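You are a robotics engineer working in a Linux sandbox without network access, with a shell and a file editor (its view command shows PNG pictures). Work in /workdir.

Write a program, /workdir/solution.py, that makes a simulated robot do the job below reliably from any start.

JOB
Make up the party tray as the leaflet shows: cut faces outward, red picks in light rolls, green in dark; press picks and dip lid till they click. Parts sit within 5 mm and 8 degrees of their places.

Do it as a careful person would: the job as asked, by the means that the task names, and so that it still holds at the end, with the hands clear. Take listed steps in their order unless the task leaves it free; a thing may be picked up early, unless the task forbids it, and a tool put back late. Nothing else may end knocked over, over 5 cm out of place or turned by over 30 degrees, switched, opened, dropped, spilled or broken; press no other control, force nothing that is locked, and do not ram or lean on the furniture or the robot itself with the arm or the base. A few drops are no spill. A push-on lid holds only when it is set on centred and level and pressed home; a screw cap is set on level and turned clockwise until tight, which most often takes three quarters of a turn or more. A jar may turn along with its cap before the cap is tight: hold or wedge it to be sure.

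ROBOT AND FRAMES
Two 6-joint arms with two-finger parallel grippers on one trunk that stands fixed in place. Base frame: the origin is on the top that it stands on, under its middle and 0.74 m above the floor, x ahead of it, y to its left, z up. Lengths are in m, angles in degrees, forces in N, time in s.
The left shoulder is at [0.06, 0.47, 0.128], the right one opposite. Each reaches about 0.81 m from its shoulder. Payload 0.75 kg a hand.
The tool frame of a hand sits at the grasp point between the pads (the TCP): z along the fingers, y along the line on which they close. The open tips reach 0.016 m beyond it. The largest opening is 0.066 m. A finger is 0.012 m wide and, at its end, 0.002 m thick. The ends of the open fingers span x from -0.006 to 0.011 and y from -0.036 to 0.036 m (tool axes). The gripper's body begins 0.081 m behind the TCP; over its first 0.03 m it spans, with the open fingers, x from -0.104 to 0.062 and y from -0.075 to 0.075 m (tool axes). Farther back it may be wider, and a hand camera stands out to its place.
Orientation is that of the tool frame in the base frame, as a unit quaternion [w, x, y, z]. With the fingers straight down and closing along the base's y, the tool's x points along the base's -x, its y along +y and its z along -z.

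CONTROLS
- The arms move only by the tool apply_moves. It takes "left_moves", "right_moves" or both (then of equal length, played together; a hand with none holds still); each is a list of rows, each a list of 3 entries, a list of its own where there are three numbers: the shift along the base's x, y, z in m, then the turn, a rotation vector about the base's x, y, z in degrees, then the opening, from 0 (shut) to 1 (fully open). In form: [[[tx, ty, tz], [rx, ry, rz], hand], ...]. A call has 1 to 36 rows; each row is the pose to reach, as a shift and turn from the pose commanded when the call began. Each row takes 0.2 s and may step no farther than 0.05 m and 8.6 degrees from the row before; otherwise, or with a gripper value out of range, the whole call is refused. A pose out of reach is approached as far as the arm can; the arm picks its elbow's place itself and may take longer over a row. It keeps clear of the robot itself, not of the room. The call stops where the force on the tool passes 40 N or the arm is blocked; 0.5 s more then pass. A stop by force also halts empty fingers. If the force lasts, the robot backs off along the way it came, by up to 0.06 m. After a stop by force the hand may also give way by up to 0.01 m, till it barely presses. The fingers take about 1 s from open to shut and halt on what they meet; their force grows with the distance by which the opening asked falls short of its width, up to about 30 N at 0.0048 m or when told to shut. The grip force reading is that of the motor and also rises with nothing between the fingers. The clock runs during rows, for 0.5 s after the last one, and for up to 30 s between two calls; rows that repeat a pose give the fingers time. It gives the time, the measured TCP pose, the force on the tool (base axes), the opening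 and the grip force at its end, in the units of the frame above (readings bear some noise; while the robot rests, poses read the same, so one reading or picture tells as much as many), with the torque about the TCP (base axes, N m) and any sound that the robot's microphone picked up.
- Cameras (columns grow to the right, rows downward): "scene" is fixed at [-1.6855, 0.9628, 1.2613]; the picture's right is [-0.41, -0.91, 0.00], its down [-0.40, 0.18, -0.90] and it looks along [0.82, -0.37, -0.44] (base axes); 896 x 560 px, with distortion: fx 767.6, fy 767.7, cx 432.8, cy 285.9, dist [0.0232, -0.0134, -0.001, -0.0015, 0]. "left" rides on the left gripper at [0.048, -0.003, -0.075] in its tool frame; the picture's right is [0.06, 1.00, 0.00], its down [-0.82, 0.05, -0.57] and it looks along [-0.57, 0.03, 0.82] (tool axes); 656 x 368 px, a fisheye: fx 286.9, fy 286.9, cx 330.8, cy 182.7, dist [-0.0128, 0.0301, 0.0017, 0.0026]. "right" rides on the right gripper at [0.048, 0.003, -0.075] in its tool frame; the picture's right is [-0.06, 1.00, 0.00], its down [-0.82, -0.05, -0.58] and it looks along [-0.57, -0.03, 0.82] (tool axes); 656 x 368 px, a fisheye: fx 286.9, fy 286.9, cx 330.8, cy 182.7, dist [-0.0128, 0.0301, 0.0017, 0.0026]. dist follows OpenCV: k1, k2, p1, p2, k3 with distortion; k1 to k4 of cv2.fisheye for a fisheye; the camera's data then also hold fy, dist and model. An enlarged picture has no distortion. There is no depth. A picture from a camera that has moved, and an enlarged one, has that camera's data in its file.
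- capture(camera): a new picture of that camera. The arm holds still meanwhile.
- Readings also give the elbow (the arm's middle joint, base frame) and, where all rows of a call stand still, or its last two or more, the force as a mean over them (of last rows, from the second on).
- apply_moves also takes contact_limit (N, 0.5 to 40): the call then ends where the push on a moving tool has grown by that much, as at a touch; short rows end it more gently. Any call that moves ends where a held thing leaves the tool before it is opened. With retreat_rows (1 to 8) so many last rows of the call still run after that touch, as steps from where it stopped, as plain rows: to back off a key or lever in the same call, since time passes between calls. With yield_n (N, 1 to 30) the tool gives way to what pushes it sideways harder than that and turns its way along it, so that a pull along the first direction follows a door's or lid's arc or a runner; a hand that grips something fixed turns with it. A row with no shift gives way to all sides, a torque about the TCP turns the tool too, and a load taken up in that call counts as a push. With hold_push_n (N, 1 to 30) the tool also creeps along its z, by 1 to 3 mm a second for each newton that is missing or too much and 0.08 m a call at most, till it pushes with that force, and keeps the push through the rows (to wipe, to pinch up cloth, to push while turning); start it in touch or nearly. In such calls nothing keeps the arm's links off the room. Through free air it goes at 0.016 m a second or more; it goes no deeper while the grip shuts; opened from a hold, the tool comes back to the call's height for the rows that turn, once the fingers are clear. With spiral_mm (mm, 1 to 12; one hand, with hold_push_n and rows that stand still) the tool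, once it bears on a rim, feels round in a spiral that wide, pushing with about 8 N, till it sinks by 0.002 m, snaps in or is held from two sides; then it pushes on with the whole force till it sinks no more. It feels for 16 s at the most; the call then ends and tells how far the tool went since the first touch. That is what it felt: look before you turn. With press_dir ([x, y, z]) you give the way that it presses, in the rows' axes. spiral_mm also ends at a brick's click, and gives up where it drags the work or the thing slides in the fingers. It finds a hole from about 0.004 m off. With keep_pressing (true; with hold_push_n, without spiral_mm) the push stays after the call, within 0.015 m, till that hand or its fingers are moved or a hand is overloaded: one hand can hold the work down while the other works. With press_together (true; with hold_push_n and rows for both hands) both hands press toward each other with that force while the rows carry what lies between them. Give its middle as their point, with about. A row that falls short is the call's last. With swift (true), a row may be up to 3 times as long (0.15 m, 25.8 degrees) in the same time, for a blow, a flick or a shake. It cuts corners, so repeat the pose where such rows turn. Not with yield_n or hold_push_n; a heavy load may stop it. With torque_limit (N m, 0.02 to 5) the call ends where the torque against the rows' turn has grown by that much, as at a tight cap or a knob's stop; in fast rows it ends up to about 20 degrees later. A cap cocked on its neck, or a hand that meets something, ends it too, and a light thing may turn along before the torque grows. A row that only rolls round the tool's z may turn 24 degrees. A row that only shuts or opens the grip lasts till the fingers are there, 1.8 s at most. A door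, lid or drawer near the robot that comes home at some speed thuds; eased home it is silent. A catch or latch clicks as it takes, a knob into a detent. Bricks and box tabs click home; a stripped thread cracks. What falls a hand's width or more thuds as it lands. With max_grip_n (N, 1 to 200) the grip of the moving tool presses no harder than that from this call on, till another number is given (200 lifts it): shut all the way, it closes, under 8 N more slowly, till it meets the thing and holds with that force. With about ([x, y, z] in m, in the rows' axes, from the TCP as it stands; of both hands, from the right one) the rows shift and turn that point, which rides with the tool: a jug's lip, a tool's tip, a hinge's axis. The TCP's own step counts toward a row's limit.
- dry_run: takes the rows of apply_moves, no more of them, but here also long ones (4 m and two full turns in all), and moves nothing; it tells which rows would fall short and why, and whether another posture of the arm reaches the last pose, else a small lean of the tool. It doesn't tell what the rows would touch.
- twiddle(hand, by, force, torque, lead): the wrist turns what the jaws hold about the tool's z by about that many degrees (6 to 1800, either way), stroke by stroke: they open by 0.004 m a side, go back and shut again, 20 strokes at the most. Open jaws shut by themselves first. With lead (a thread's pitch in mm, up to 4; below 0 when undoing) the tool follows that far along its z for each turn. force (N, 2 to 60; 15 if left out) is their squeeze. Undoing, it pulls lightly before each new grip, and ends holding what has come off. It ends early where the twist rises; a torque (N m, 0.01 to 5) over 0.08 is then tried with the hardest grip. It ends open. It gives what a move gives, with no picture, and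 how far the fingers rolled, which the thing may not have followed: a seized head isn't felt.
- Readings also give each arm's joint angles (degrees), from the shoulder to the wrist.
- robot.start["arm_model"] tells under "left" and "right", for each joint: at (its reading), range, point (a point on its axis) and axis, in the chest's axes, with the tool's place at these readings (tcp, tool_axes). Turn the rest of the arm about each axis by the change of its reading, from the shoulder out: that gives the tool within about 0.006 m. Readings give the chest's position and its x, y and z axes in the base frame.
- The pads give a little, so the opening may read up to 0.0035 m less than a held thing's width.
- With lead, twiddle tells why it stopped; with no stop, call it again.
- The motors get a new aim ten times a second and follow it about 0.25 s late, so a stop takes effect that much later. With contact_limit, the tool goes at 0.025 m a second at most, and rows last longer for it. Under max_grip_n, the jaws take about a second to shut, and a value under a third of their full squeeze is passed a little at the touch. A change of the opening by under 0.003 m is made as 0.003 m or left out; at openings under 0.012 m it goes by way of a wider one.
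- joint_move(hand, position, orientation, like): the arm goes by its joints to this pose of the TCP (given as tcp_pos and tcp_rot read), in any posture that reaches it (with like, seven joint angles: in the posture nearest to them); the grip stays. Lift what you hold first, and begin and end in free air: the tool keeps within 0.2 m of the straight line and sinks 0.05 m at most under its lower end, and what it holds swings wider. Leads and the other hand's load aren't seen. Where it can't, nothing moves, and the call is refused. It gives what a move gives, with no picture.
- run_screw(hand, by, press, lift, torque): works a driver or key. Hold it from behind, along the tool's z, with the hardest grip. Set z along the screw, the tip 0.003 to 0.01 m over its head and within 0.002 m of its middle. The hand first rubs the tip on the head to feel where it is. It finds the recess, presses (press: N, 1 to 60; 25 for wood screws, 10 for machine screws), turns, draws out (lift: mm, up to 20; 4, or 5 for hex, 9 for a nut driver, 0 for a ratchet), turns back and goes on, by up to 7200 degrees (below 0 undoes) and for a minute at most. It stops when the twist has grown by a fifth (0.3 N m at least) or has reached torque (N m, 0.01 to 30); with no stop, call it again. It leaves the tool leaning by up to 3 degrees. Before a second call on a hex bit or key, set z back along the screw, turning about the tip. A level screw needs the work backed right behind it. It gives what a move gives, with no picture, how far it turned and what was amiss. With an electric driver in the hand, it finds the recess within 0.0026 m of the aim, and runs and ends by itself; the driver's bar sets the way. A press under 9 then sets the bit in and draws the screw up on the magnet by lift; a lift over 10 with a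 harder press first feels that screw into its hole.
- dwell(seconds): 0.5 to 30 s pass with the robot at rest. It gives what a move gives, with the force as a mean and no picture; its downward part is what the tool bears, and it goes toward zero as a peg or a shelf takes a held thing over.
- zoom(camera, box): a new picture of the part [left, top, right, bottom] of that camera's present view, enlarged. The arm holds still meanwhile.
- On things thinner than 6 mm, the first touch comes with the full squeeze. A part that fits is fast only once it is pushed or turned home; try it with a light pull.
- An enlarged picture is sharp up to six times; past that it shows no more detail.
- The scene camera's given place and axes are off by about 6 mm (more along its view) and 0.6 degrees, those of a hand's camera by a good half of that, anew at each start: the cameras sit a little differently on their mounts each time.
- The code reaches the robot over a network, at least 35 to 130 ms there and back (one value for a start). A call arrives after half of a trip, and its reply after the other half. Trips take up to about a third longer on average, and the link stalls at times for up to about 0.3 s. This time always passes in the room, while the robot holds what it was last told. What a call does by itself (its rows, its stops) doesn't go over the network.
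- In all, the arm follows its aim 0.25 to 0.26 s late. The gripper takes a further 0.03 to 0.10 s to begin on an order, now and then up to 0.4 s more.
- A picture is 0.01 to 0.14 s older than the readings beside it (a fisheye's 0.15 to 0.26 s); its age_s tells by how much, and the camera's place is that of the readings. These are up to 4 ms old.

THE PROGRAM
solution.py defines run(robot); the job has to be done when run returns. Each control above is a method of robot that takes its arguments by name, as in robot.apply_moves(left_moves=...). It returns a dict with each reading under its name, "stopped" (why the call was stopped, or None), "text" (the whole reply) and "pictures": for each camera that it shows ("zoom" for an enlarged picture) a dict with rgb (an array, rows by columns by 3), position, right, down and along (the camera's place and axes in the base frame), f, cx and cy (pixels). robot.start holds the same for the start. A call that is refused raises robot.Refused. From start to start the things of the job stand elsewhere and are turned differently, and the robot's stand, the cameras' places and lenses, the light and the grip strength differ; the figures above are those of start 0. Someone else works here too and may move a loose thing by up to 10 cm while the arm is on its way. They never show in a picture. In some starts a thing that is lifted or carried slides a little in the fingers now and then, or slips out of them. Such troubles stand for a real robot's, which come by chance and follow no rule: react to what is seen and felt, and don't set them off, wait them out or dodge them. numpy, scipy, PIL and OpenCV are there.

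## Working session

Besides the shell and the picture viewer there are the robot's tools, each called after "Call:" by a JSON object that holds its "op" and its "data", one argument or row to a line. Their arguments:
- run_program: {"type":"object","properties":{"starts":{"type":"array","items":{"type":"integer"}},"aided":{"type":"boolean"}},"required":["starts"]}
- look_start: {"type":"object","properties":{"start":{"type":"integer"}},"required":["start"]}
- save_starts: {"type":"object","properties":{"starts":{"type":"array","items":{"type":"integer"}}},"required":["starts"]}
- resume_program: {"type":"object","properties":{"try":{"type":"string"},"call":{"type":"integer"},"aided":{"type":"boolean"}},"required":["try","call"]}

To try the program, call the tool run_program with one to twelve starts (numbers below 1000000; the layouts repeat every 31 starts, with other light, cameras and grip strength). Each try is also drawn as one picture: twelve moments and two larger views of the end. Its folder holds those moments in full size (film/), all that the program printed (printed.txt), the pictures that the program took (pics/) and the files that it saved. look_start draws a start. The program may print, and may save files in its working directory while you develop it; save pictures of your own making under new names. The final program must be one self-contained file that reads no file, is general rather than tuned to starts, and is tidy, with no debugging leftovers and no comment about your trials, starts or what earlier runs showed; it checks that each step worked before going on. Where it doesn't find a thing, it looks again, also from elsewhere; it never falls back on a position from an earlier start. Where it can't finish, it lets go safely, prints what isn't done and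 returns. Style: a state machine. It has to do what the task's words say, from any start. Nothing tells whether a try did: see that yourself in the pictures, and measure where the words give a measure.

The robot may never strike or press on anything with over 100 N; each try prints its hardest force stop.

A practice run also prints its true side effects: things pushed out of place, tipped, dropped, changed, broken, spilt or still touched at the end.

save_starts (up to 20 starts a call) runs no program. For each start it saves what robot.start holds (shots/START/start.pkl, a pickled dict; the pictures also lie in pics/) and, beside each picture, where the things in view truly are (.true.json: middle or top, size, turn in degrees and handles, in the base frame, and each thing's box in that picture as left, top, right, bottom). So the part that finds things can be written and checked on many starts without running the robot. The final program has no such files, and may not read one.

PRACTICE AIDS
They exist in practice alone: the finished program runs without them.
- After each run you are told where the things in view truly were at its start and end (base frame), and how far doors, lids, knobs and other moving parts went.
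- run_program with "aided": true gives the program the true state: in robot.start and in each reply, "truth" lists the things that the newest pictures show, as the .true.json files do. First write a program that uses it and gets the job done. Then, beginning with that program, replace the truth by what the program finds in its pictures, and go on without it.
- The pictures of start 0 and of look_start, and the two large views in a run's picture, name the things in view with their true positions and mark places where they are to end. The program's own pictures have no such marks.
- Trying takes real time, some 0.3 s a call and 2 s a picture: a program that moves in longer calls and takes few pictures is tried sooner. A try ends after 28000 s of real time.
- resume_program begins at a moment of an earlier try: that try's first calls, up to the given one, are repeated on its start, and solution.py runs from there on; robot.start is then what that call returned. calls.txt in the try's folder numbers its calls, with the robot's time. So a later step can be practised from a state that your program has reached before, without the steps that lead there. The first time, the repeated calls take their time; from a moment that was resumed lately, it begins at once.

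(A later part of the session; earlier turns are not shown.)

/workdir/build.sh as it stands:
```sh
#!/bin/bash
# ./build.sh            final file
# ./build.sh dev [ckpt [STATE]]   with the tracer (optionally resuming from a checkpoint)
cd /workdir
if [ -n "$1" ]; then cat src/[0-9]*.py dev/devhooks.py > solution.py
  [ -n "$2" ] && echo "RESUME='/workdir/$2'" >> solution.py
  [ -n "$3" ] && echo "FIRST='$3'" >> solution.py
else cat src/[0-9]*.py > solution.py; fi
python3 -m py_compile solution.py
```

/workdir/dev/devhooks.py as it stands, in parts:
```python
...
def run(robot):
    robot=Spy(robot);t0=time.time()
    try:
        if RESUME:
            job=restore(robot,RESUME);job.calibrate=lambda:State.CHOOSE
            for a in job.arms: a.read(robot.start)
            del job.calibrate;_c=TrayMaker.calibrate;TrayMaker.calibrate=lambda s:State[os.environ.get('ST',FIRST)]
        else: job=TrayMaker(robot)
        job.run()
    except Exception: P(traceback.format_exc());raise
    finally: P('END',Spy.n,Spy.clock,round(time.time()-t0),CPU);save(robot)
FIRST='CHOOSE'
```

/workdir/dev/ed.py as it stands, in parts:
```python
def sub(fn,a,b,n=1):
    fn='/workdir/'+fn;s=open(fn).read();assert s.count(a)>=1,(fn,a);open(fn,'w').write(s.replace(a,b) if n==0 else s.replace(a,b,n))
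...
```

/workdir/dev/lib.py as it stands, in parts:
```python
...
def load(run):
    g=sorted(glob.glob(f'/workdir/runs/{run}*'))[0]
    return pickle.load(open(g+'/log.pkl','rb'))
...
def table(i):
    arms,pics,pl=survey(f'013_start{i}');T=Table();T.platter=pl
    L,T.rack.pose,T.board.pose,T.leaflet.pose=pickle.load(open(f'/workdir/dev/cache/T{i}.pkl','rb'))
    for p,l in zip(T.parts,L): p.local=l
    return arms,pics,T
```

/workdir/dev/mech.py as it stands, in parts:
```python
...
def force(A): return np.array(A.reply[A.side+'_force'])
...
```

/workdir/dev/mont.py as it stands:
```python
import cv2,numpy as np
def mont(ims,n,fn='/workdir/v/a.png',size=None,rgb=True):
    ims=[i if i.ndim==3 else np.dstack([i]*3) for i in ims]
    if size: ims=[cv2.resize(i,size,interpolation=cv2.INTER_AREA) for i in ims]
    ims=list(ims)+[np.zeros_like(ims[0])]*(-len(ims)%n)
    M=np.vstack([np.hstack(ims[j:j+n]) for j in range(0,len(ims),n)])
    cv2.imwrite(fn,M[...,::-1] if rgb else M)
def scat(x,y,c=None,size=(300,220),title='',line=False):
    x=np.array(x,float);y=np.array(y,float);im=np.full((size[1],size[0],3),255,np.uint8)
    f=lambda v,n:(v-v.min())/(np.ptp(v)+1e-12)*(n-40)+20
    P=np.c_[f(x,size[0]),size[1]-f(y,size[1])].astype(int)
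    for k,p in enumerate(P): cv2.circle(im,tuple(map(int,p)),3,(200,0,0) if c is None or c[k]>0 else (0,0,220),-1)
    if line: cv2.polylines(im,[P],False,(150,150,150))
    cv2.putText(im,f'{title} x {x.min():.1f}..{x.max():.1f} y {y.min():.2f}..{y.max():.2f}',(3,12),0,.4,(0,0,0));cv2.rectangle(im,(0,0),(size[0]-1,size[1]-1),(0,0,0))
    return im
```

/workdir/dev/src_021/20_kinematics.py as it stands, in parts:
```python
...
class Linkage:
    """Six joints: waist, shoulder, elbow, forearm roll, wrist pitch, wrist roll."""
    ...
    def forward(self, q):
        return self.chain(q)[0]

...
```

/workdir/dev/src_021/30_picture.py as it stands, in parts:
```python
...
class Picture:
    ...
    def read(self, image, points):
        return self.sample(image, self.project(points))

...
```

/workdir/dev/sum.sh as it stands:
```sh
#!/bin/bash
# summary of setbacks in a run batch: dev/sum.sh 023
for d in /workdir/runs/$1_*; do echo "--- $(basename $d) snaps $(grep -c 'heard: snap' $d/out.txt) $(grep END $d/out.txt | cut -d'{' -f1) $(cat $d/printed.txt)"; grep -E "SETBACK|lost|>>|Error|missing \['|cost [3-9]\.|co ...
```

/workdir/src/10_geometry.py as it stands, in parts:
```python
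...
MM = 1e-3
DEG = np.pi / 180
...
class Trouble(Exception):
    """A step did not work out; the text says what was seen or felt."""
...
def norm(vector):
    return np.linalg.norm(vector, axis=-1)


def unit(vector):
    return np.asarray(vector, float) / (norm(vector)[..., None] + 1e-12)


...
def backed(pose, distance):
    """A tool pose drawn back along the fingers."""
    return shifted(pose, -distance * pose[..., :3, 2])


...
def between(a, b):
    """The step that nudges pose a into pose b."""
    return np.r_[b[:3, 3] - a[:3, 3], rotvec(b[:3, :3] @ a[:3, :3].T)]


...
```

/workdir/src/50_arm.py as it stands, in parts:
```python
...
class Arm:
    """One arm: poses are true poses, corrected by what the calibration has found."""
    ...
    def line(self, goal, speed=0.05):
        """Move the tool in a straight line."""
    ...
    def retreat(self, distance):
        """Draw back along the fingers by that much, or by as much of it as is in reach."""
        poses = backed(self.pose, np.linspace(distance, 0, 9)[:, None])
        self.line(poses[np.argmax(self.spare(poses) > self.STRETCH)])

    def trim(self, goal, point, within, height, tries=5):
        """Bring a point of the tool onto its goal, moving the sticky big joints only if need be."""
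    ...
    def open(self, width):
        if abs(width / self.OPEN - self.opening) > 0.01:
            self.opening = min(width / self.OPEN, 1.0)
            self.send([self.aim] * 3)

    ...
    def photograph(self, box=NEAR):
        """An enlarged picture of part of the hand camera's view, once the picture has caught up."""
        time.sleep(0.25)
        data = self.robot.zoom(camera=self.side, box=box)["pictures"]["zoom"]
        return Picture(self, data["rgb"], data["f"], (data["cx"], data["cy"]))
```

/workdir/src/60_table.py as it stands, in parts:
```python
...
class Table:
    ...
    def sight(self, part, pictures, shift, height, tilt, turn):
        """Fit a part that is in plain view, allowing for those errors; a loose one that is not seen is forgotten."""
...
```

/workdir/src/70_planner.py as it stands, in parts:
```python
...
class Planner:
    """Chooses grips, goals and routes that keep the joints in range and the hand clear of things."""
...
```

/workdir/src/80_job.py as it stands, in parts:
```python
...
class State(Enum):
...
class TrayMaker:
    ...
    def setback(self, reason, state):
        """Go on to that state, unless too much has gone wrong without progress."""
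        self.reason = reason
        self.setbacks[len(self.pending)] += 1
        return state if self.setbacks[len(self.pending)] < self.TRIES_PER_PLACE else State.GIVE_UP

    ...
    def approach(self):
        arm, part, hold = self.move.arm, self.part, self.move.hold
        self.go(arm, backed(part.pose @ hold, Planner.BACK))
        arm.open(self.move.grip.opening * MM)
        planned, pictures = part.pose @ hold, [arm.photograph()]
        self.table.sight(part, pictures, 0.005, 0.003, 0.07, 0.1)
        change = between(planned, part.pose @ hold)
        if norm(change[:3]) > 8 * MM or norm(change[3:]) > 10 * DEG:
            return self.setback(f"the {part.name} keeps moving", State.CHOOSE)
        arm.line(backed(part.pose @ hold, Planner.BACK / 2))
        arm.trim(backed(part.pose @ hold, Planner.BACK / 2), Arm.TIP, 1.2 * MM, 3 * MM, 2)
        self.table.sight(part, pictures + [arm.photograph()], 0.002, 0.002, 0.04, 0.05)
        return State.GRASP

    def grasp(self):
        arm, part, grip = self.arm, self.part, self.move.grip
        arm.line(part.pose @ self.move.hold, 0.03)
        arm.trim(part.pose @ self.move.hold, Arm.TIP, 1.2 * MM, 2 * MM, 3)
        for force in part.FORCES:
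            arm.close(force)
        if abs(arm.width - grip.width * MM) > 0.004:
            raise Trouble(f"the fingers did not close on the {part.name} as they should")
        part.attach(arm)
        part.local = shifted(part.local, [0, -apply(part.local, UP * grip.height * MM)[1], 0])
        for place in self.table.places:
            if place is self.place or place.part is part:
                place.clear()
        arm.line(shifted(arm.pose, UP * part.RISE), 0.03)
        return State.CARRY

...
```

```bash
cd /workdir && python3 - <<'E'
exec(open('dev/lib.py').read())
rows=[]
for d in sorted(glob.glob('runs/02[23]_*')):
    if not os.path.exists(d+'/sent.pkl'): continue
    S=pickle.load(open(d+'/sent.pkl','rb'));_,st=pickle.load(open(d+'/log.pkl','rb'))
    L={s:Linkage(st,s) for s in('left','right')}
    for a,b in zip(S,S[1:]):
        if b['state']=='grasp' and a['state']=='approach':
            u=unit(L[b['side']].forward(b['q'])[:3,3]-L[b['side']].forward(b['q0'])[:3,3])
            rows.append([-(a['force']@u),-(b['force']@u),-(b['force']-a['force'])@u,norm(b['force']-a['force']),b['force'][2]])
R=np.array(rows);print(len(R));print(np.percentile(R,[0,2,10,50,90,98,99.3,100],axis=0).round(1))
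E
cat src/30_picture.py | sed -n 120,198p
```

```text
132
[[-4.9 -1.1 -2.   0.1 -1.4]
 [-2.   0.6 -1.2  0.4 -0.9]
 [-1.   1.4 -0.6  0.8  0.5]
 [ 1.7  2.5  0.8  2.2  2.3]
 [ 2.8  3.3  3.4  7.8  3. ]
 [ 3.4  4.   4.8 13.1  4. ]
 [ 3.6  5.4  9.  15.4  5.4]
 [ 4.  16.6 14.3 16.7 16.9]]
            index = at.astype(int)
            points = ring[index] + (np.roll(ring, -1, 0) - ring)[index] * (at - index)[:, None]
            pixels = self.project(points)
            outer = np.ones(len(at), bool)
            for other in set(range(len(rings))) - {k}:
                outer &= ((pixels[:, None] - corners[other]) * outwards[other]).sum(2).max(1) > 0
            rows.append(np.c_[points, pixels, outwards[k][index]][outer])
        return np.hsplit(np.vstack(rows), [3, 5])

    def edges(self, image, points, pixels, normals, reach, sign, faint, mask):
        """Seek the steepest step of the image along each normal.

        Each row of the result holds point, pixel found, normal and weight (0 where there is no step).
        A step is faint below that share of the brightness. Points that the mask hides are left out.
        """
        keep = self.sample(mask, pixels) > 0 if len(pixels) else []
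        if not np.any(keep):
            return np.zeros((0, 8))
        points, pixels, normals = points[keep], pixels[keep], normals[keep]
        pitch = max(0.5, reach / 30)
        steps = np.arange(-reach - 2 * pitch, reach + 2.01 * pitch, pitch)
        lines = pixels[:, None] + steps[:, None] * normals[:, None]
        profile = self.sample(image, lines)
        slope = (profile[:, 2:] - profile[:, :-2]) / np.sqrt(2 * pitch)
        slope = norm(slope) if slope.ndim == 3 else slope * sign if sign else np.abs(slope)
        slope = slope * self.sample(mask, lines[:, 1:-1]) / (self.sample(self.grey, lines).mean(1, keepdims=True) + 8)
        best = (slope * (1 - 0.3 * (steps[1:-1] / reach) ** 2))[:, 1:-1].argmax(1) + 1
        before, peak, after = (slope[np.arange(len(best)), best + k] for k in (-1, 0, 1))
        offset = steps[best + 1] + pitch * np.clip((before - after) / 2 / np.minimum(before - 2 * peak + after, -1e-9), -1, 1)
        found = pixels + offset[:, None] * normals
        cross = self.sample(image, found[:, None] + 1.5 * np.stack([normals, -normals, *(normals[:, ::-1] * [[[1, -1]], [[-1, 1]]])], 1))
        across, along = (norm((cross[:, k] - cross[:, k + 1]).reshape(len(found), -1)) for k in (0, 2))
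        weight = np.where((peak > faint) & (along < 0.7 * across), np.minimum(1, peak / faint / 3), 0)
        return np.c_[points, found, normals, weight]


class Fit:
    """A pose moved until a shape's edges lie on the edges found in the pictures.

    match(pose, picture, reach) gives the edges. Spread says how far the hub may be from the guess
    (along the base's axes) and how far the shape may be turned (about its own axes). Share is the
    part of the visible edges that ended up on the shape.
    """

    def __init__(self, match, guess, pictures, reaches, spread, grain=0.6, hub=(0, 0, 0)):
        hub = frame(position=hub)
        pose = guess = guess @ hub
        whiten = np.diag(1 / np.array(spread, float))
        whiten[3:, 3:] = whiten[3:, 3:] @ guess[:3, :3].T
        prior = whiten.T @ whiten
        self.count = self.share = 0
        for reach in reaches if pictures else ():
            found = [(picture, match(pose @ inv(hub), picture, reach * picture.f / 380)) for picture in pictures]
            found = [(picture, apply(inv(pose), rows[:, :3]), rows[:, 3:5], rows[:, 5:7], rows[:, 7])
                     for picture, rows in found]
            weight = np.concatenate([item[4] for item in found])
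            tolerance = max(grain, reach / 6)
            for _ in range(4):
                misfit, slopes = self.linearised(pose, found)
                trust = weight / (1 + (misfit / tolerance) ** 2) / (3 * tolerance) ** 2
                gradient = slopes.T @ (trust * misfit) + prior @ between(guess, pose)
                pose = nudged(pose, -np.linalg.solve(slopes.T @ (slopes * trust[:, None]) + prior, gradient))
            self.count = int(np.sum((weight > 0) & (np.abs(misfit) < 2 * grain)))
            self.share = self.count / max(len(weight), 25)
        self.pose = pose @ inv(hub)

    @staticmethod
    def linearised(pose, found):
        misfits, slopes = [], []
        for picture, points, pixels, normals, _ in found:
            points = apply(pose, points)
            flat = (picture.project(points) - picture.centre) / picture.f
            zoom = picture.f / np.maximum(picture.depth(points), 1e-3)
            pull = np.c_[normals, -(normals * flat).sum(1)] @ picture.camera[:3, :3].T * zoom[:, None]
            misfits.append(((flat * picture.f + picture.centre - pixels) * normals).sum(1))
            slopes.append(np.c_[pull, np.cross(points - pose[:3, 3], pull)])
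        return np.concatenate(misfits), np.vstack(slopes)
```

```bash
cd /workdir && cat dev/ed.py && python3 - <<'E'
exec(open('/workdir/dev/ed.py').read())
sub('src/80_job.py','''        planned, pictures = part.pose @ hold, [arm.photograph()]
        self.table.sight(part, pictures, 0.005, 0.003, 0.07, 0.1)
        change = between(planned, part.pose @ hold)
        if norm(change[:3]) > 8 * MM or norm(change[3:]) > 10 * DEG:
            return self.setback(f"the {part.name} keeps moving", State.CHOOSE)
        arm.line(backed(part.pose @ hold, Planner.BACK / 2))
        arm.trim(backed(part.pose @ hold, Planner.BACK / 2), Arm.TIP, 1.2 * MM, 3 * MM, 2)
        self.table.sight(part, pictures + [arm.photograph()], 0.002, 0.002, 0.04, 0.05)
        return State.GRASP
''','''        pictures = []
        for back, leeway in ((Planner.BACK, 8 * MM), (Planner.BACK / 2, 5 * MM)):
            expected = part.pose @ hold
            if pictures:
                arm.line(backed(expected, back))
                arm.trim(backed(expected, back), Arm.TIP, 1.2 * MM, 3 * MM, 2)
            pictures.append(arm.photograph())
            self.table.sight(part, pictures[-1:], 0.6 * leeway, 0.003, 0.07, 0.1)
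            change = between(expected, part.pose @ hold)
            if norm(change[:3]) > leeway or norm(change[3:]) > 10 * DEG:
                return self.setback(f"the {part.name} keeps moving", State.CHOOSE)
        self.table.sight(part, pictures, 0.002, 0.002, 0.04, 0.05)
        return State.GRASP
''')
sub('src/80_job.py','''        arm.line(part.pose @ self.move.hold, 0.03)
        arm.trim(part''','''        arm.line(part.pose @ self.move.hold, 0.03)
        if arm.force[2] > Arm.TOUCH:
            arm.retreat(Planner.BACK)
            raise Trouble(f"the fingers meet something on their way round the {part.name}")
        arm.trim(part''')
sub('dev/devhooks.py',"round(time.time()-t0),CPU)","round(time.time()-t0),__import__('resource').getrusage(0).ru_maxrss//1024,'MB',CPU)")
E
sed -n 1,118p src/30_picture.py; cat src/35_overhead.py; cat dev/t3.py
```

```text
def sub(fn,a,b,n=1):
    fn='/workdir/'+fn;s=open(fn).read();assert s.count(a)>=1,(fn,a);open(fn,'w').write(s.replace(a,b) if n==0 else s.replace(a,b,n))
def between_(fn,a,b,new):
    fn='/workdir/'+fn;s=open(fn).read();i=s.index(a);j=s.index(b,i) if b else len(s);open(fn,'w').write(s[:i]+new+s[j:])
# ---------------------------------------------------------------- pictures

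def ramp(image, low, high):
    return np.clip((image - low) / (high - low), 0, 1)


def camera_pose(data):
    axes = np.array([data["right"], data["down"], data["along"]], float).T
    return frame(rot(rotvec(axes)), data["position"])


def finger_points(points, width, side):
    """Points of a finger, given in mm from its pad, in the tool frame."""
    return (np.array(points, float) * MM + [0, width / 2, 0]) * [1, side, 1]


class Picture:
    """An undistorted picture from a hand camera, with the hand's state when it was taken."""

    FINGER = (((-1.5, 0, 16.5), (9.2, 0, 16.5), (9.2, 0.5, 15), (-22, 5.7, -45), (19, 17.5, -28), (19, 3, -28)),
              ((19, 3, -28), (19, 70, -28), (-22, 5.7, -45), (25, 3, -50), (25, 70, -50), (-28, 7, -60)))

    def __init__(self, arm, rgb, f, centre):
        self.arm, self.q, self.width = arm, arm.q, arm.width
        self.rgb, self.f, self.centre = np.ascontiguousarray(rgb), f, np.array(centre)
        self.register()

    def register(self):
        """Place the picture by the arm's present calibration."""
        self.tool = self.arm.pose_at(self.q)
        self.camera = self.tool @ self.arm.mount
        self.eye = self.camera[:3, 3]

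    def depth(self, points):
        return (points - self.eye) @ self.camera[:3, 2]

    def project(self, points):
        seen = (np.asarray(points) - self.eye) @ self.camera[:3, :3]
        return np.clip(seen[..., :2] / np.maximum(seen[..., 2:], 1e-3) * self.f + self.centre, -9000, 9000)

    def scale(self, point):
        """Pixels to a metre at that point."""
        return self.f / max(self.depth(point), 0.02)

    def read(self, image, points):
        return self.sample(image, self.project(points))

    @staticmethod
    def sample(image, pixels):
        grid = np.asarray(pixels, np.float32)
        flat = grid.reshape(-1, grid.shape[-2], 2)
        values = cv2.remap(image, flat[..., 0], flat[..., 1], cv2.INTER_LINEAR, borderValue=0)
        return values.reshape(grid.shape[:-1] + image.shape[2:])

    def outline(self, points):
        """Mask of the convex hull of the points."""
        mask = np.zeros(self.rgb.shape[:2], np.uint8)
        hull = cv2.convexHull(self.project(points).astype(np.float32))
        return cv2.fillConvexPoly(mask, np.round(hull * 8).astype(np.int32), 1, shift=3)

    @cached_property
    def colour(self):
        """Red, green and blue, lightly smoothed and with the camera's colour cast taken out."""
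        return cv2.GaussianBlur(self.rgb.astype(np.float32), (0, 0), 0.7) * self.arm.balance

    @cached_property
    def grey(self):
        return self.colour.mean(2)

    @cached_property
    def blue(self):
        return self.colour[..., 2].copy()

    @cached_property
    def green(self):
        return self.colour[..., 1] - self.colour[..., 0]

    @cached_property
    def warm(self):
        """Bright where bread or filling is seen, dark on the grey and white things."""
        chroma = np.max([self.tint(0, 2), self.tint(1, 2), self.tint(0, 1)], 0)
        return 120 * ramp(chroma, 0.09, 0.26) + 50 * ramp(chroma, 0.3, 0.55)

    @cached_property
    def vivid(self):
        return np.dstack([self.colour, self.warm])

    @cached_property
    def clear(self):
        """Mask of what the fingers leave in view."""
        hidden = sum(self.outline(apply(self.tool, finger_points(part, self.width, side)))
                     for part in self.FINGER for side in (-1, 1))
        hidden[[0, -1]] = hidden[:, [0, -1]] = 1
        grow = 2 * int(self.f / 90) + 1
        return (cv2.dilate(hidden, np.ones((grow, grow), np.uint8)) == 0).astype(np.uint8)

    def tint(self, more, less):
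        """By how much one colour channel outweighs another, as a logarithm."""
        return np.log((self.colour[..., more] + 8) / (self.colour[..., less] + 8))

    def normals(self, points, along, outward):
        """Pixels of points on edges, and the edges' normals in the picture."""
        pixels = self.project(points)
        tangent = self.project(points + 1e-4 * along) - pixels
        normals = unit(tangent[:, ::-1] * [1, -1])
        facing = ((self.project(points + 1e-4 * outward) - pixels) * normals).sum(1)
        return pixels, normals * np.where(facing < 0, -1, 1)[:, None]

    def contour(self, pieces, count):
        """Points, pixels and normals along the outer contour of convex pieces."""
        rings = [piece[cv2.convexHull(self.project(piece).astype(np.float32), returnPoints=False)[:, 0]] for piece in pieces]
        corners = [self.project(ring) for ring in rings]
        sides = [np.roll(ring, -1, 0) - ring for ring in corners]
        outwards = [unit(side[:, ::-1] * [1, -1]) for side in sides]
        pitch = max(norm(side).sum() for side in sides) / count + 1e-6
        rows = []
        for k, ring in enumerate(rings):
            length = np.r_[0, np.cumsum(norm(sides[k]))]
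# ---------------------------------------------------- the table from above

class Grid:
    """Square cells over the table top; a map's rows run along y and its columns along x."""

    CELL, CORNER, SIZE = 0.002, np.array([-0.06, -0.62]), (420, 620)
    GROUND = np.stack(np.meshgrid(*map(np.arange, SIZE)), -1) * CELL + CORNER

    def cells(self, points):
        """Row and column of the cell under each point."""
        index = np.clip(np.rint((points[..., :2] - self.CORNER) / self.CELL).astype(int), 0, np.array(self.SIZE) - 1)
        return index[..., 1], index[..., 0]

    def disc(self, radius):
        offsets = np.arange(-int(radius / self.CELL + 0.01), int(radius / self.CELL + 0.01) + 1) * self.CELL
        return (np.hypot(offsets, offsets[:, None]) <= radius + 1e-4).astype(np.float32)


class Relief(Grid):
    """The height of everything on the table, in one map for each of the margins kept round it."""

    MARGINS = np.array([0, 2, 4, 6, 10, 16, 24]) * MM

    def __init__(self, solids):
        top = np.zeros(self.SIZE[::-1], np.float32)
        for solid in solids:
            window = tuple(slice(index.min(), index.max() + 1) for index in self.cells(solid))
            ground, sides, faces = self.GROUND[window], ConvexHull(solid[:, :2]).equations, ConvexHull(solid).equations
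            faces = faces[faces[:, 2] > 0.05]
            inside = (ground @ sides[:, :2].T + sides[:, 2]).max(2) < self.CELL / 4
            height = (-(ground @ faces[:, :2].T + faces[:, 3]) / faces[:, 2]).min(2)
            top[window] = np.maximum(top[window], inside * height)
        self.tops = np.dstack([cv2.dilate(top, np.uint8(self.disc(margin))) for margin in self.MARGINS])

    def under(self, points, margin=0.0):
        """The greatest height within that margin of each point."""
        return self.tops[self.cells(points)][..., np.sum(self.MARGINS <= margin) - 1]

    def room(self, points, caution=1.0):
        """How many of the margins each set of points keeps: 0 if a point lies inside something.

        Caution is the share of a margin that a point also has to keep from what lies under it.
        """
        above = points[..., 2:] - self.tops[self.cells(points)]
        return (above > np.multiply.outer(caution, self.MARGINS)).all(-2).sum(-1)


class Overhead(Grid):
    """Maps of the table top, each merged from several pictures at one height."""

    def __init__(self, masks, relief):
        self.masks, self.relief = masks, relief
        self.worths = {}
        for picture in masks:
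            away = np.dstack([self.GROUND - picture.eye[:2], np.full(self.SIZE[::-1], 0.03 - picture.eye[2])])
            distance = norm(away)
            fair = np.clip((-away[..., 2] / distance - 0.55) / 0.25, 0, 1) * np.clip((0.7 - distance) / 0.2, 0, 1)
            self.worths[picture] = np.float32(fair * (away @ picture.camera[:3, 2] > 0))

    def flat(self, picture, image, height):
        """The image as it falls on a level plane."""
        lens = np.array([[picture.f, 0, picture.centre[0]], [0, picture.f, picture.centre[1]], [0, 0, 1]])
        plane = np.c_[np.eye(3)[:, :2] * self.CELL, np.r_[self.CORNER, height] - picture.eye]
        return cv2.warpPerspective(image, lens @ picture.camera[:3, :3].T @ plane, self.SIZE,
                                   flags=cv2.INTER_LINEAR | cv2.WARP_INVERSE_MAP)

    def worth(self, picture, height):
        """How well the picture shows each cell: 0 where it is hidden, far off or seen at a slant."""
        return self.worths[picture] * self.flat(picture, self.masks[picture], height)

    def patches(self, marks, heights, radius):
        """For each height, how fully a level disc is marked in all the pictures that see it."""
        disc = self.disc(radius) / self.disc(radius).sum()
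        marked = {picture: marks(picture) for picture in self.masks}
        scores = {}
        for height in heights:
            worths = {picture: self.worth(picture, height) for picture in marked}
            total = sum(worths[picture] * self.flat(picture, image, height) for picture, image in marked.items())
            scores[height] = cv2.filter2D(total, -1, disc) / (cv2.filter2D(sum(worths.values()), -1, disc) + 0.1)
        return scores

    def rings(self, heights, inner, outer):
        """For each height, how nearly the edges round a cell close to a circle between those radii."""
        band = self.disc(outer)
        offsets = np.arange(len(band)) - len(band) // 2
        spoke = offsets + 1j * offsets[:, None]
        band = band * (np.abs(spoke) * self.CELL > inner) * np.exp(2j * np.angle(spoke))
        arcs = [band * (np.cos(np.angle(spoke) - turn) > np.cos(np.pi / 8)) for turn in turns(8)]
        scores = {}
        for height in heights:
            total = weight = 0
            for picture in self.masks:
                worth = cv2.erode(self.worth(picture, height), np.ones((5, 5)))
                flat = np.log(cv2.GaussianBlur(self.flat(picture, picture.grey, height), (0, 0), 0.7) + 8)
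                slope = cv2.Sobel(flat, -1, 1, 0) + 1j * cv2.Sobel(flat, -1, 0, 1)
                total = total + worth * slope ** 2 / (np.abs(slope) ** 2 + 0.1 ** 2)
                weight = weight + worth
            edges = total / (weight + 0.2)
            along = [sum(cv2.filter2D(np.float32(part(edges)), -1, np.float32(part(arc) / np.abs(arc).sum()))
                         for part in (np.real, np.imag)) for arc in arcs]
            scores[height] = np.sort(along, 0)[:4].mean(0)
        return scores

    def peaks(self, scores, least, radius, count):
        """The best points of those maps where there is room on the table for a thing of that radius."""
        floor = self.relief.under(self.GROUND, 0.8 * radius)
        stack = np.array([score * (floor < height + 0.008) for height, score in scores.items()])
        score = stack.max(0) * (np.abs(self.GROUND - [0.39, 0]) < [0.36, 0.58]).all(2)
        for _ in range(count):
            cell = np.unravel_index(score.argmax(), score.shape)
            if score[cell] < least:
                return
            yield np.r_[self.GROUND[cell], list(scores)[stack[:, cell[0], cell[1]].argmax()]]
            score[norm(self.GROUND - self.GROUND[cell]) < radius + 0.015] = 0


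exec(open('/workdir/dev/lib.py').read())
NM={'ham':'light roll','tur':'dark roll','hon':'dip cup','dip':'dip lid','bea':'pick'}
_ex=Table.explain
def _e(s,*a):
    f=_ex(s,*a);f.merit=s.merit(a[0],f);s.log.append(f);return f
Table.explain=_e
for i in map(int,sys.argv[1:]):
    arms,pics,pl=survey(f'013_start{i}');T=Table();T.platter=pl;t=time.time();T.find_fixtures(pics);print('START',i)
    tr=truth(i);sh=(pl.centre-[x for x in tr if 'platter' in x['name']][0]['centre'])*[1,1,0]
    for kind in eval(os.environ.get('K','Roll,Cup,Pick,Lid')):
        t=time.time();T.log=[];T.search(kind,pics);print(kind.__name__,round(time.time()-t),'s',' '.join(f'{f.share:.2f}/{f.count}/{(f.name or "-")[0]}/{tilt_of(f.pose)/DEG:.0f}' for f in sorted(T.log,key=lambda f:-f.merit)[:8 if kind in(Roll,Pick) else 5]))
    if 'K' not in os.environ: pickle.dump(([p.local for p in T.parts],T.rack.pose,T.board.pose,T.leaflet.pose),open(f'/workdir/dev/cache/T{i}.pkl','wb'))
    for p in T.parts:
        if p.local is None:
            if 'K' not in os.environ: print('   MISSING',p.name)
            continue
        c=apply(p.pose,[0,0,p.HEIGHT/2])
        m=min((x for x in tr if NM.get(x['name'][:3],'-') in p.name),key=lambda x:norm(x['centre']+sh-c),default=None)
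        if m and norm(m['centre']+sh-c)<.02:
            if norm(m['centre']+sh-c)>.0065 or abs(tilt_of(p.pose)/DEG-m['tilt'])>3: print('   ',p.name,((c-m['centre']-sh)*1e3).round(1),round(tilt_of(p.pose)/DEG),m['tilt'])
        elif 'pick' not in p.name: print('   ',p.name,'at',c,round(tilt_of(p.pose)/DEG))
```

```bash
cd /workdir && ./build.sh dev
```

```text
(no output)
```

Call:
{"op": "run_program", "data": {
  "starts": [33,37,38,43,50]
}}

```text
start 33: the program ran to its end; ended at 976 s after 462 calls; force stops 0; side effects: none; picture: runs/024_start33/film.png
truly, at the start (base frame, m): party platter middle [0.39, -0.06, 0.008], turned -90.0 degrees; ham hoagie portion middle [0.216, 0.297, 0.038], turned -119.0 degrees; turkey hoagie portion middle [0.244, 0.424, 0.033], turned 113.0 degrees; ham hoagie portion middle [0.475, 0.427, 0.036], turned 141.0 degrees; turkey hoagie portion middle [0.217, 0.156, 0.038], turned -147.0 degrees; ham hoagie portion middle [0.391, 0.14, 0.038], turned -81.0 degrees; turkey hoagie portion middle [0.542, 0.334, 0.033], turned -9.0 degrees; honey mustard dip middle [0.407, -0.506, 0.03], turned -128.0 degrees; bead pick middle [0.455, -0.292, 0.046], turned -85.0 degrees; dip lid middle [0.632, -0.516, 0.005], turned 84.0 degrees; cutting board middle [0.358, 0.265, 0.005], turned -86.0 degrees; cutting board middle [0.349, -0.405, 0.016], turned -85.0 degrees; leaflet middle [0.652, -0.077, 0.133], turned -89.0 degrees
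truly, at the end (base frame, m): party platter middle [0.39, -0.06, 0.008], turned -90.0 degrees; ham hoagie portion middle [0.302, -0.062, 0.032], turned 90.0 degrees; turkey hoagie portion middle [0.347, -0.137, 0.032], turned -30.0 degrees; ham hoagie portion middle [0.437, -0.136, 0.032], turned 31.0 degrees; turkey hoagie portion middle [0.346, 0.015, 0.032], turned 30.0 degrees; ham hoagie portion middle [0.436, 0.016, 0.032], turned 150.0 degrees; turkey hoagie portion middle [0.477, -0.062, 0.032], turned -90.0 degrees; honey mustard dip middle [0.391, -0.06, 0.024], turned -57.0 degrees; bead pick middle [0.436, 0.016, 0.066], turned -116.0 degrees; bead pick middle [0.477, -0.062, 0.066], turned -74.0 degrees; bead pick middle [0.437, -0.136, 0.066], turned -124.0 degrees; bead pick middle [0.347, -0.137, 0.066], turned 134.0 degrees; bead pick middle [0.302, -0.062, 0.066], turned -155.0 degrees; bead pick middle [0.346, 0.015, 0.066], turned -33.0 degrees; dip lid middle [0.391, -0.06, 0.042], turned -5.0 degrees; cutting board middle [0.349, -0.405, 0.016], turned -85.0 degrees

start 37: the program ran to its end; ended at 945 s after 438 calls; force stops 0; side effects: none; picture: runs/024_start37/film.png
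truly, at the start (base frame, m): party platter middle [0.368, 0.037, 0.008], turned -95.0 degrees; ham hoagie portion middle [0.257, 0.487, 0.038], turned -99.0 degrees; turkey hoagie portion middle [0.497, 0.513, 0.034], turned 1.0 degrees; ham hoagie portion middle [0.438, 0.372, 0.038], turned -112.0 degrees; turkey hoagie portion middle [0.133, 0.252, 0.028], turned -120.0 degrees; ham hoagie portion middle [0.298, 0.263, 0.038], turned 90.0 degrees; turkey hoagie portion middle [0.247, 0.371, 0.038], turned 136.0 degrees; honey mustard dip middle [0.2, -0.249, 0.03], turned 105.0 degrees; bead pick middle [0.466, -0.178, 0.046], turned -86.0 degrees; bead pick middle [0.469, -0.22, 0.046], turned -86.0 degrees; bead pick middle [0.474, -0.304, 0.046], turned -86.0 degrees; bead pick middle [0.472, -0.262, 0.046], turned -86.0 degrees; bead pick middle [0.477, -0.346, 0.046], turned -86.0 degrees; bead pick middle [0.48, -0.388, 0.046], turned -86.0 degrees; dip lid middle [0.646, -0.248, 0.005], turned 61.0 degrees; cutting board middle [0.358, -0.289, 0.016], turned -86.0 degrees
truly, at the end (base frame, m): party platter middle [0.368, 0.037, 0.008], turned -95.0 degrees; ham hoagie portion middle [0.407, -0.044, 0.032], turned -155.0 degrees; turkey hoagie portion middle [0.457, 0.029, 0.032], turned 85.0 degrees; ham hoagie portion middle [0.281, 0.045, 0.032], turned -95.0 degrees; turkey hoagie portion middle [0.318, -0.035, 0.032], turned -35.0 degrees; ham hoagie portion middle [0.42, 0.106, 0.032], turned -35.0 degrees; turkey hoagie portion middle [0.333, 0.116, 0.032], turned -155.0 degrees; honey mustard dip middle [0.369, 0.038, 0.024], turned -160.0 degrees; bead pick middle [0.281, 0.045, 0.066], turned 42.0 degrees; bead pick middle [0.457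, 0.029, 0.066], turned -113.0 degrees; bead pick middle [0.42, 0.106, 0.066], turned -101.0 degrees; bead pick middle [0.333, 0.116, 0.066], turned -11.0 degrees; bead pick middle [0.407, -0.044, 0.066], turned -142.0 degrees; bead pick middle [0.318, -0.035, 0.066], turned -170.0 degrees; dip lid middle [0.369, 0.038, 0.042], turned 126.0 degrees; cutting board middle [0.339, 0.364, 0.005], turned -95.0 degrees

start 38: the program ran to its end; ended at 946 s after 414 calls; force stops 0; side effects: none; picture: runs/024_start38/film.png
truly, at the start (base frame, m): party platter middle [0.378, -0.006, 0.008], turned -87.0 degrees; ham hoagie portion middle [0.335, 0.368, 0.038], turned 80.0 degrees; turkey hoagie portion middle [0.256, 0.463, 0.035], turned 44.0 degrees; ham hoagie portion middle [0.569, 0.353, 0.028], turned 72.0 degrees; turkey hoagie portion middle [0.541, 0.261, 0.036], turned -61.0 degrees; ham hoagie portion middle [0.168, 0.352, 0.028], turned -139.0 degrees; turkey hoagie portion middle [0.499, 0.469, 0.034], turned -52.0 degrees; honey mustard dip middle [0.312, -0.221, 0.03], turned 178.0 degrees; bead pick middle [0.485, -0.221, 0.046], turned -90.0 degrees; bead pick middle [0.485, -0.263, 0.046], turned -90.0 degrees; bead pick middle [0.485, -0.347, 0.046], turned -90.0 degrees; bead pick middle [0.485, -0.305, 0.046], turned -90.0 degrees; bead pick middle [0.485, -0.389, 0.046], turned -90.0 degrees; bead pick middle [0.485, -0.431, 0.046], turned -90.0 degrees; dip lid middle [0.631, -0.333, 0.005], turned -95.0 degrees; cutting board middle [0.37, 0.305, 0.005], turned -90.0 degrees
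truly, at the end (base frame, m): party platter middle [0.378, -0.006, 0.008], turned -87.0 degrees; ham hoagie portion middle [0.417, 0.072, 0.032], turned -27.0 degrees; turkey hoagie portion middle [0.256, 0.463, 0.035], turned 44.0 degrees; ham hoagie portion middle [0.29, -0.012, 0.032], turned -87.0 degrees; turkey hoagie portion middle [0.541, 0.261, 0.036], turned -61.0 degrees; ham hoagie portion middle [0.168, 0.352, 0.028], turned -139.0 degrees; turkey hoagie portion middle [0.499, 0.469, 0.034], turned -52.0 degrees; honey mustard dip middle [0.379, -0.005, 0.024], turned -39.0 degrees; bead pick middle [0.485, -0.221, 0.046], turned -90.0 degrees; bead pick middle [0.485, -0.263, 0.046], turned -90.0 degrees; bead pick middle [0.485, -0.347, 0.046], turned -90.0 degrees; bead pick middle [0.485, -0.305, 0.046], turned -90.0 degrees; bead pick middle [0.485, -0.389, 0.046], turned -90.0 degrees; bead pick middle [0.485, -0.431, 0.046], turned -90.0 degrees; dip lid middle [0.379, -0.005, 0.042], turned -81.0 degrees; cutting board middle [0.37, -0.325, 0.016], turned -90.0 degrees
Not done: 1 x light roll, 3 x dark roll, 3 x red pick, 3 x green pick (the fingers did not close on the light roll as they should).

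start 43: the program ran to its end; ended at 849 s after 410 calls; force stops 0; side effects: none; picture: runs/024_start43/film.png
truly, at the start (base frame, m): party platter middle [0.39, -0.01, 0.008], turned -90.0 degrees; ham hoagie portion middle [0.255, 0.418, 0.038], turned -151.0 degrees; turkey hoagie portion middle [0.521, 0.397, 0.035], turned 38.0 degrees; ham hoagie portion middle [0.34, 0.466, 0.035], turned -17.0 degrees; turkey hoagie portion middle [0.21, 0.322, 0.038], turned -154.0 degrees; ham hoagie portion middle [0.427, 0.356, 0.038], turned -149.0 degrees; turkey hoagie portion middle [0.391, 0.253, 0.038], turned -79.0 degrees; honey mustard dip middle [0.37, -0.271, 0.03], turned 139.0 degrees; bead pick middle [0.435, -0.219, 0.046], turned -85.0 degrees; bead pick middle [0.439, -0.261, 0.046], turned -85.0 degrees; bead pick middle [0.451, -0.387, 0.046], turned -85.0 degrees; bead pick middle [0.455, -0.428, 0.046], turned -85.0 degrees; dip lid middle [0.516, -0.381, 0.011], turned -48.0 degrees; cutting board middle [0.33, -0.334, 0.016], turned -85.0 degrees; cutting board middle [0.353, 0.312, 0.005], turned -84.0 degrees; leaflet middle [0.653, -0.003, 0.133], turned -89.0 degrees
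truly, at the end (base frame, m): party platter middle [0.39, -0.01, 0.008], turned -90.0 degrees; ham hoagie portion middle [0.302, -0.013, 0.032], turned 90.0 degrees; turkey hoagie portion middle [0.348, -0.086, 0.032], turned -30.0 degrees; ham hoagie portion middle [0.435, -0.087, 0.032], turned -150.0 degrees; turkey hoagie portion middle [0.348, 0.065, 0.032], turned -150.0 degrees; ham hoagie portion middle [0.436, 0.065, 0.032], turned 150.0 degrees; turkey hoagie portion middle [0.478, -0.012, 0.032], turned 90.0 degrees; honey mustard dip middle [0.391, -0.01, 0.024], turned -161.0 degrees; bead pick middle [0.302, -0.013, 0.066], turned -101.0 degrees; bead pick middle [0.478, -0.012, 0.066], turned -55.0 degrees; bead pick middle [0.435, -0.087, 0.066], turned 43.0 degrees; bead pick middle [0.348, -0.086, 0.066], turned 125.0 degrees; bead pick middle [0.436, 0.065, 0.066], turned -135.0 degrees; bead pick middle [0.348, 0.065, 0.066], turned -54.0 degrees; dip lid middle [0.391, -0.01, 0.042], turned 33.0 degrees; cutting board middle [0.33, -0.334, 0.016], turned -85.0 degrees

start 50: the program ran to its end; ended at 981 s after 421 calls; force stops 0; side effects: none; picture: runs/024_start50/film.png
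truly, at the start (base frame, m): party platter middle [0.372, -0.026, 0.008], turned -89.0 degrees; ham hoagie portion middle [0.494, 0.309, 0.038], turned 1.0 degrees; turkey hoagie portion middle [0.29, 0.398, 0.038], turned 174.0 degrees; ham hoagie portion middle [0.47, 0.424, 0.038], turned -109.0 degrees; turkey hoagie portion middle [0.177, 0.317, 0.028], turned 170.0 degrees; ham hoagie portion middle [0.362, 0.21, 0.038], turned 54.0 degrees; turkey hoagie portion middle [0.577, 0.246, 0.028], turned 79.0 degrees; honey mustard dip middle [0.197, -0.391, 0.03], turned 51.0 degrees; bead pick middle [0.471, -0.265, 0.046], turned -99.0 degrees; bead pick middle [0.465, -0.306, 0.046], turned -99.0 degrees; bead pick middle [0.452, -0.389, 0.046], turned -99.0 degrees; bead pick middle [0.459, -0.348, 0.046], turned -99.0 degrees; bead pick middle [0.446, -0.431, 0.046], turned -99.0 degrees; dip lid middle [0.353, -0.497, 0.014], turned -62.0 degrees; cutting board middle [0.342, -0.35, 0.016], turned -99.0 degrees; cutting board middle [0.37, 0.305, 0.005], turned -90.0 degrees
truly, at the end (base frame, m): party platter middle [0.372, -0.026, 0.008], turned -89.0 degrees; ham hoagie portion middle [0.417, -0.103, 0.032], turned -149.0 degrees; turkey hoagie portion middle [0.33, -0.103, 0.032], turned 150.0 degrees; ham hoagie portion middle [0.285, -0.029, 0.032], turned 90.0 degrees; turkey hoagie portion middle [0.326, 0.048, 0.032], turned 31.0 degrees; ham hoagie portion middle [0.417, 0.05, 0.032], turned -29.0 degrees; turkey hoagie portion middle [0.653, 0.237, 0.028], turned 81.0 degrees; honey mustard dip middle [0.371, -0.024, 0.024], turned 112.0 degrees; bead pick middle [0.471, -0.265, 0.046], turned -99.0 degrees; bead pick middle [0.465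, -0.306, 0.046], turned -99.0 degrees; bead pick middle [0.452, -0.389, 0.046], turned -99.0 degrees; bead pick middle [0.459, -0.348, 0.046], turned -99.0 degrees; bead pick middle [0.446, -0.431, 0.046], turned -99.0 degrees; bead pick middle [0.44, -0.473, 0.046], turned -99.0 degrees; dip lid middle [0.371, -0.024, 0.042], turned 17.0 degrees; cutting board middle [0.342, -0.35, 0.016], turned -99.0 degrees
Not done: 1 x dark roll, 3 x red pick, 3 x green pick (no dark roll is found that can be gripped and put in its place).
```

```bash
cd /workdir && bash dev/sum.sh 024 | cut -c1-200; grep END runs/024*/out.txt | cut -c1-300; grep -n "=====\|SETBACK\|>>\|lost\|missing" runs/024_start50/out.txt | tail -32 | cut -c1-170
```

```text
--- 024_start33 snaps 7 END 462 976.1 1260 579 MB  
--- 024_start37 snaps 7 END 438 944.8 1233 600 MB  
--- 024_start38 snaps 1 END 414 945.8 1052 665 MB  Not done: 1 x light roll, 3 x dark roll, 3 x red pick, 3 x green pick (the fingers did not close on the light roll as they should).
!!!!! SETBACK #167 the fingers did not close on the light roll as they should
!!!!! SETBACK #216 the fingers did not close on the light roll as they should
!!!!! SETBACK #265 the fingers did not close on the light roll as they should
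!!!!! SETBACK #315 the fingers did not close on the light roll as they should
!!!!! SETBACK #363 the fingers did not close on the light roll as they should
!!!!! SETBACK #413 the fingers did not close on the light roll as they should
--- 024_start43 snaps 7 END 410 849.0 1131 579 MB  
--- 024_start50 snaps 1 END 421 981.2 1199 951 MB  Not done: 1 x dark roll, 3 x red pick, 3 x green pick (no dark roll is found that can be gripped and put in its place).
!!!!! SETBACK #88 the dip lid does not sit in its place
!!!!! SETBACK #254 the dark roll is not seen where it should be
!!!!! SETBACK #288 no dark roll is found that can be gripped and put in its place
!!!!! SETBACK #321 no dark roll is found that can be gripped and put in its place
!!!!! SETBACK #354 no dark roll is found that can be gripped and put in its place
   lost dark roll [0.644, 0.242, 0.027]
   platter [364.3, -21.9, 0.5, -0.2, -0.1, 0.7] missing ['dark roll']
!!!!! SETBACK #387 no dark roll is found that can be gripped and put in its place
!!!!! SETBACK #420 no dark roll is found that can be gripped and put in its place
runs/024_start33/out.txt:END 462 976.1 1260 579 MB {'calibrate': 5.3, 'survey': 45.4, 'choose': 6.5, 'approach': 7.2, 'grasp': 0.0, 'carry': 8.8, 'line_up': 4.4, 'set_down': 0.0, 'check': 3.6, 'press': 0.4, 'inspect': 4.5}
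runs/024_start37/out.txt:END 438 944.8 1233 600 MB {'calibrate': 5.0, 'survey': 43.6, 'choose': 5.0, 'approach': 6.4, 'grasp': 0.0, 'carry': 8.4, 'line_up': 4.4, 'set_down': 0.0, 'check': 4.7, 'press': 0.7, 'inspect': 4.9}
runs/024_start38/out.txt:END 414 945.8 1052 665 MB {'calibrate': 4.7, 'survey': 88.2, 'choose': 6.3, 'approach': 5.7, 'grasp': 0.0, 'carry': 2.3, 'line_up': 1.7, 'set_down': 0.0, 'check': 1.3, 'press': 0.4, 'recover': 0.0}
runs/024_start43/out.txt:END 410 849.0 1131 579 MB {'calibrate': 5.1, 'survey': 49.0, 'choose': 5.4, 'approach': 6.3, 'grasp': 0.0, 'carry': 8.2, 'line_up': 4.4, 'set_down': 0.0, 'check': 3.8, 'press': 0.4, 'inspect': 4.5}
runs/024_start50/out.txt:END 421 981.2 1199 951 MB {'calibrate': 4.8, 'survey': 121.6, 'choose': 2.5, 'approach': 4.5, 'grasp': 0.0, 'carry': 4.8, 'line_up': 3.1, 'set_down': 0.0, 'check': 2.5, 'press': 0.5, 'recover': 0.0}
3:   platter [364.0, -22.1, 0.0, -0.1, 0.0, 0.7] missing []
4:===== #36 dip cup right at [0.19, -0.388, 0.032] tilt 1 grip 0 lean 0 cost 0.0 place 0
27:===== #58 dip lid right at [0.347, -0.492, 0.011] tilt 18 grip 0 lean -10 cost 0.8 place 1
51:!!!!! SETBACK #88 the dip lid does not sit in its place
53:===== #88 dip lid right at [0.365, -0.022, 0.043] tilt 7 grip 0 lean 5 cost 1.4 place 1
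83:      >> 124 heard: snap
89:===== #129 light roll left at [0.458, 0.429, 0.04] tilt 1 grip 0 lean 0 cost 0.0 place 2
112:===== #151 light roll left at [0.354, 0.214, 0.037] tilt 1 grip 0 lean 0 cost 0.0 place 4
138:===== #175 light roll left at [0.485, 0.314, 0.035] tilt 3 grip 2 lean -30 cost 2.6 place 3
161:===== #201 dark roll left at [0.168, 0.321, 0.027] tilt 0 grip 0 lean 0 cost 0.0 place 6
184:===== #224 dark roll left at [0.281, 0.402, 0.037] tilt 3 grip 0 lean -20 cost 0.4 place 7
207:===== #249 dark roll left at [0.569, 0.25, 0.027] tilt 1 grip 0 lean 20 cost 0.7 place 5
210:!!!!! SETBACK #254 the dark roll is not seen where it should be
213:   platter [364.1, -22.2, -0.1, -0.1, -0.2, 0.8] missing []
221:!!!!! SETBACK #288 no dark roll is found that can be gripped and put in its place
224:   platter [364.3, -22.1, -0.1, 0.0, -0.1, 0.7] missing []
232:!!!!! SETBACK #321 no dark roll is found that can be gripped and put in its place
235:   platter [363.9, -22.2, 0.2, -0.0, 0.0, 0.6] missing []
243:!!!!! SETBACK #354 no dark roll is found that can be gripped and put in its place
246:   lost dark roll [0.644, 0.242, 0.027]
247:   platter [364.3, -21.9, 0.5, -0.2, -0.1, 0.7] missing ['dark roll']
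255:!!!!! SETBACK #387 no dark roll is found that can be gripped and put in its place
258:   platter [364.3, -22.0, -0.1, -0.1, -0.0, 0.6] missing []
266:!!!!! SETBACK #420 no dark roll is found that can be gripped and put in its place
```

```bash
cd /workdir && awk '/===== #1[45][0-9]/{p=1} p' runs/024_start38/out.txt | grep -v "   place" | head -60 | cut -c1-170
```

```text
===== #152 light roll left at [0.173, 0.352, 0.027] tilt 1 grip 0 lean 0 cost 2.7 place [0.15, 0.0, 0.0]
APPROACH #152 t341
   fit light roll 0.95/95 [0.5, -0.0, 3.9, 0.0, -0.2, 0.3] 
   trim 2 [-0.2, 1.2, -13.0, 0.3, -0.1, 0.2]
   fit light roll 0.96/96 [0.2, 0.3, 0.3, 0.2, -0.4, -0.0] 
   fit light roll 0.92/184 [-0.1, -0.2, 0.1, -0.1, 0.1, 0.0] 
GRASP #161 t356
   trim 3 [2.3, 0.6, -42.2, 0.7, -0.2, 0.8]
!!!!! SETBACK #167 the fingers did not close on the light roll as they should
RECOVER #167 t368
SURVEY #168 t369
   platter [377.0, -10.5, 0.2, 0.0, -0.0, 2.9] missing []
===== #202 light roll left at [0.173, 0.351, 0.03] tilt 0 grip 0 lean 0 cost 2.5 place [0.15, 0.0, 0.0]
APPROACH #202 t447
   fit light roll 0.98/98 [-0.5, 0.4, 0.9, -1.9, 2.2, -0.0] 
   trim 2 [1.1, -0.0, -16.3, -1.6, 1.9, 0.0]
   fit light roll 0.85/85 [0.0, -0.1, 0.0, 0.0, -0.1, -0.1] 
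   fit light roll 0.92/183 [0.0, 0.0, 0.1, -0.1, 0.1, 0.0] 
GRASP #210 t473
   trim 3 [0.9, -2.1, -54.1, -2.7, 4.2, -0.1]
!!!!! SETBACK #216 the fingers did not close on the light roll as they should
RECOVER #216 t484
SURVEY #217 t486
   platter [377.1, -10.7, 0.3, 0.2, 0.1, 2.8] missing []
===== #250 light roll left at [0.173, 0.352, 0.028] tilt 0 grip 0 lean 0 cost 2.7 place [0.15, 0.0, 0.0]
APPROACH #250 t561
   fit light roll 0.97/97 [0.1, 0.3, 3.5, 0.2, 0.3, 0.5] 
   trim 2 [-1.6, 0.2, -13.1, 0.0, 0.4, 0.0]
   fit light roll 0.94/94 [-0.1, 0.0, 0.3, -0.1, -0.3, -0.1] 
   fit light roll 0.95/191 [0.1, -0.1, 0.2, -0.0, -0.1, 0.0] 
GRASP #259 t585
   trim 3 [0.4, -0.6, -42.5, 0.1, 0.1, 0.5]
!!!!! SETBACK #265 the fingers did not close on the light roll as they should
RECOVER #265 t596
SURVEY #266 t598
   platter [376.8, -10.5, 0.2, -0.0, 0.1, 2.9] missing []
===== #300 light roll left at [0.173, 0.351, 0.028] tilt 1 grip 0 lean 0 cost 2.5 place [0.15, 0.0, 0.0]
APPROACH #300 t674
   fit light roll 0.97/97 [-0.2, -0.0, 2.2, -2.3, 1.8, 0.1] 
   trim 2 [3.0, 0.4, -15.6, -2.8, 1.2, 0.3]
   fit light roll 0.97/97 [-0.2, -0.0, 0.2, -0.2, 0.1, -0.1] 
   fit light roll 0.98/196 [0.1, 0.1, 0.1, 0.1, 0.0, 0.0] 
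GRASP #309 t703
   trim 3 [5.6, -0.0, -53.6, -4.7, 3.5, -0.2]
!!!!! SETBACK #315 the fingers did not close on the light roll as they should
RECOVER #315 t714
SURVEY #316 t716
   platter [376.8, -10.7, 0.4, 0.0, 0.0, 2.8] missing []
===== #349 light roll left at [0.174, 0.351, 0.03] tilt 1 grip 0 lean 0 cost 2.5 place [0.15, 0.0, 0.0]
APPROACH #349 t793
   fit light roll 0.94/94 [-0.4, 0.6, 1.3, -0.4, -0.1, 0.0] 
   trim 2 [-2.1, 1.9, -9.6, 0.2, 0.2, 0.0]
   fit light roll 0.94/94 [0.2, -0.0, -0.1, -0.1, -0.3, -0.1] 
   fit light roll 0.92/184 [-0.1, -0.0, 0.1, -0.1, 0.0, -0.0] 
GRASP #357 t817
   trim 3 [-1.6, 1.6, -37.3, 0.4, -0.1, 0.2]
!!!!! SETBACK #363 the fingers did not close on the light roll as they should
RECOVER #363 t829
SURVEY #364 t830
   platter [377.0, -10.6, 0.3, 0.1, 0.1, 2.8] missing []
```

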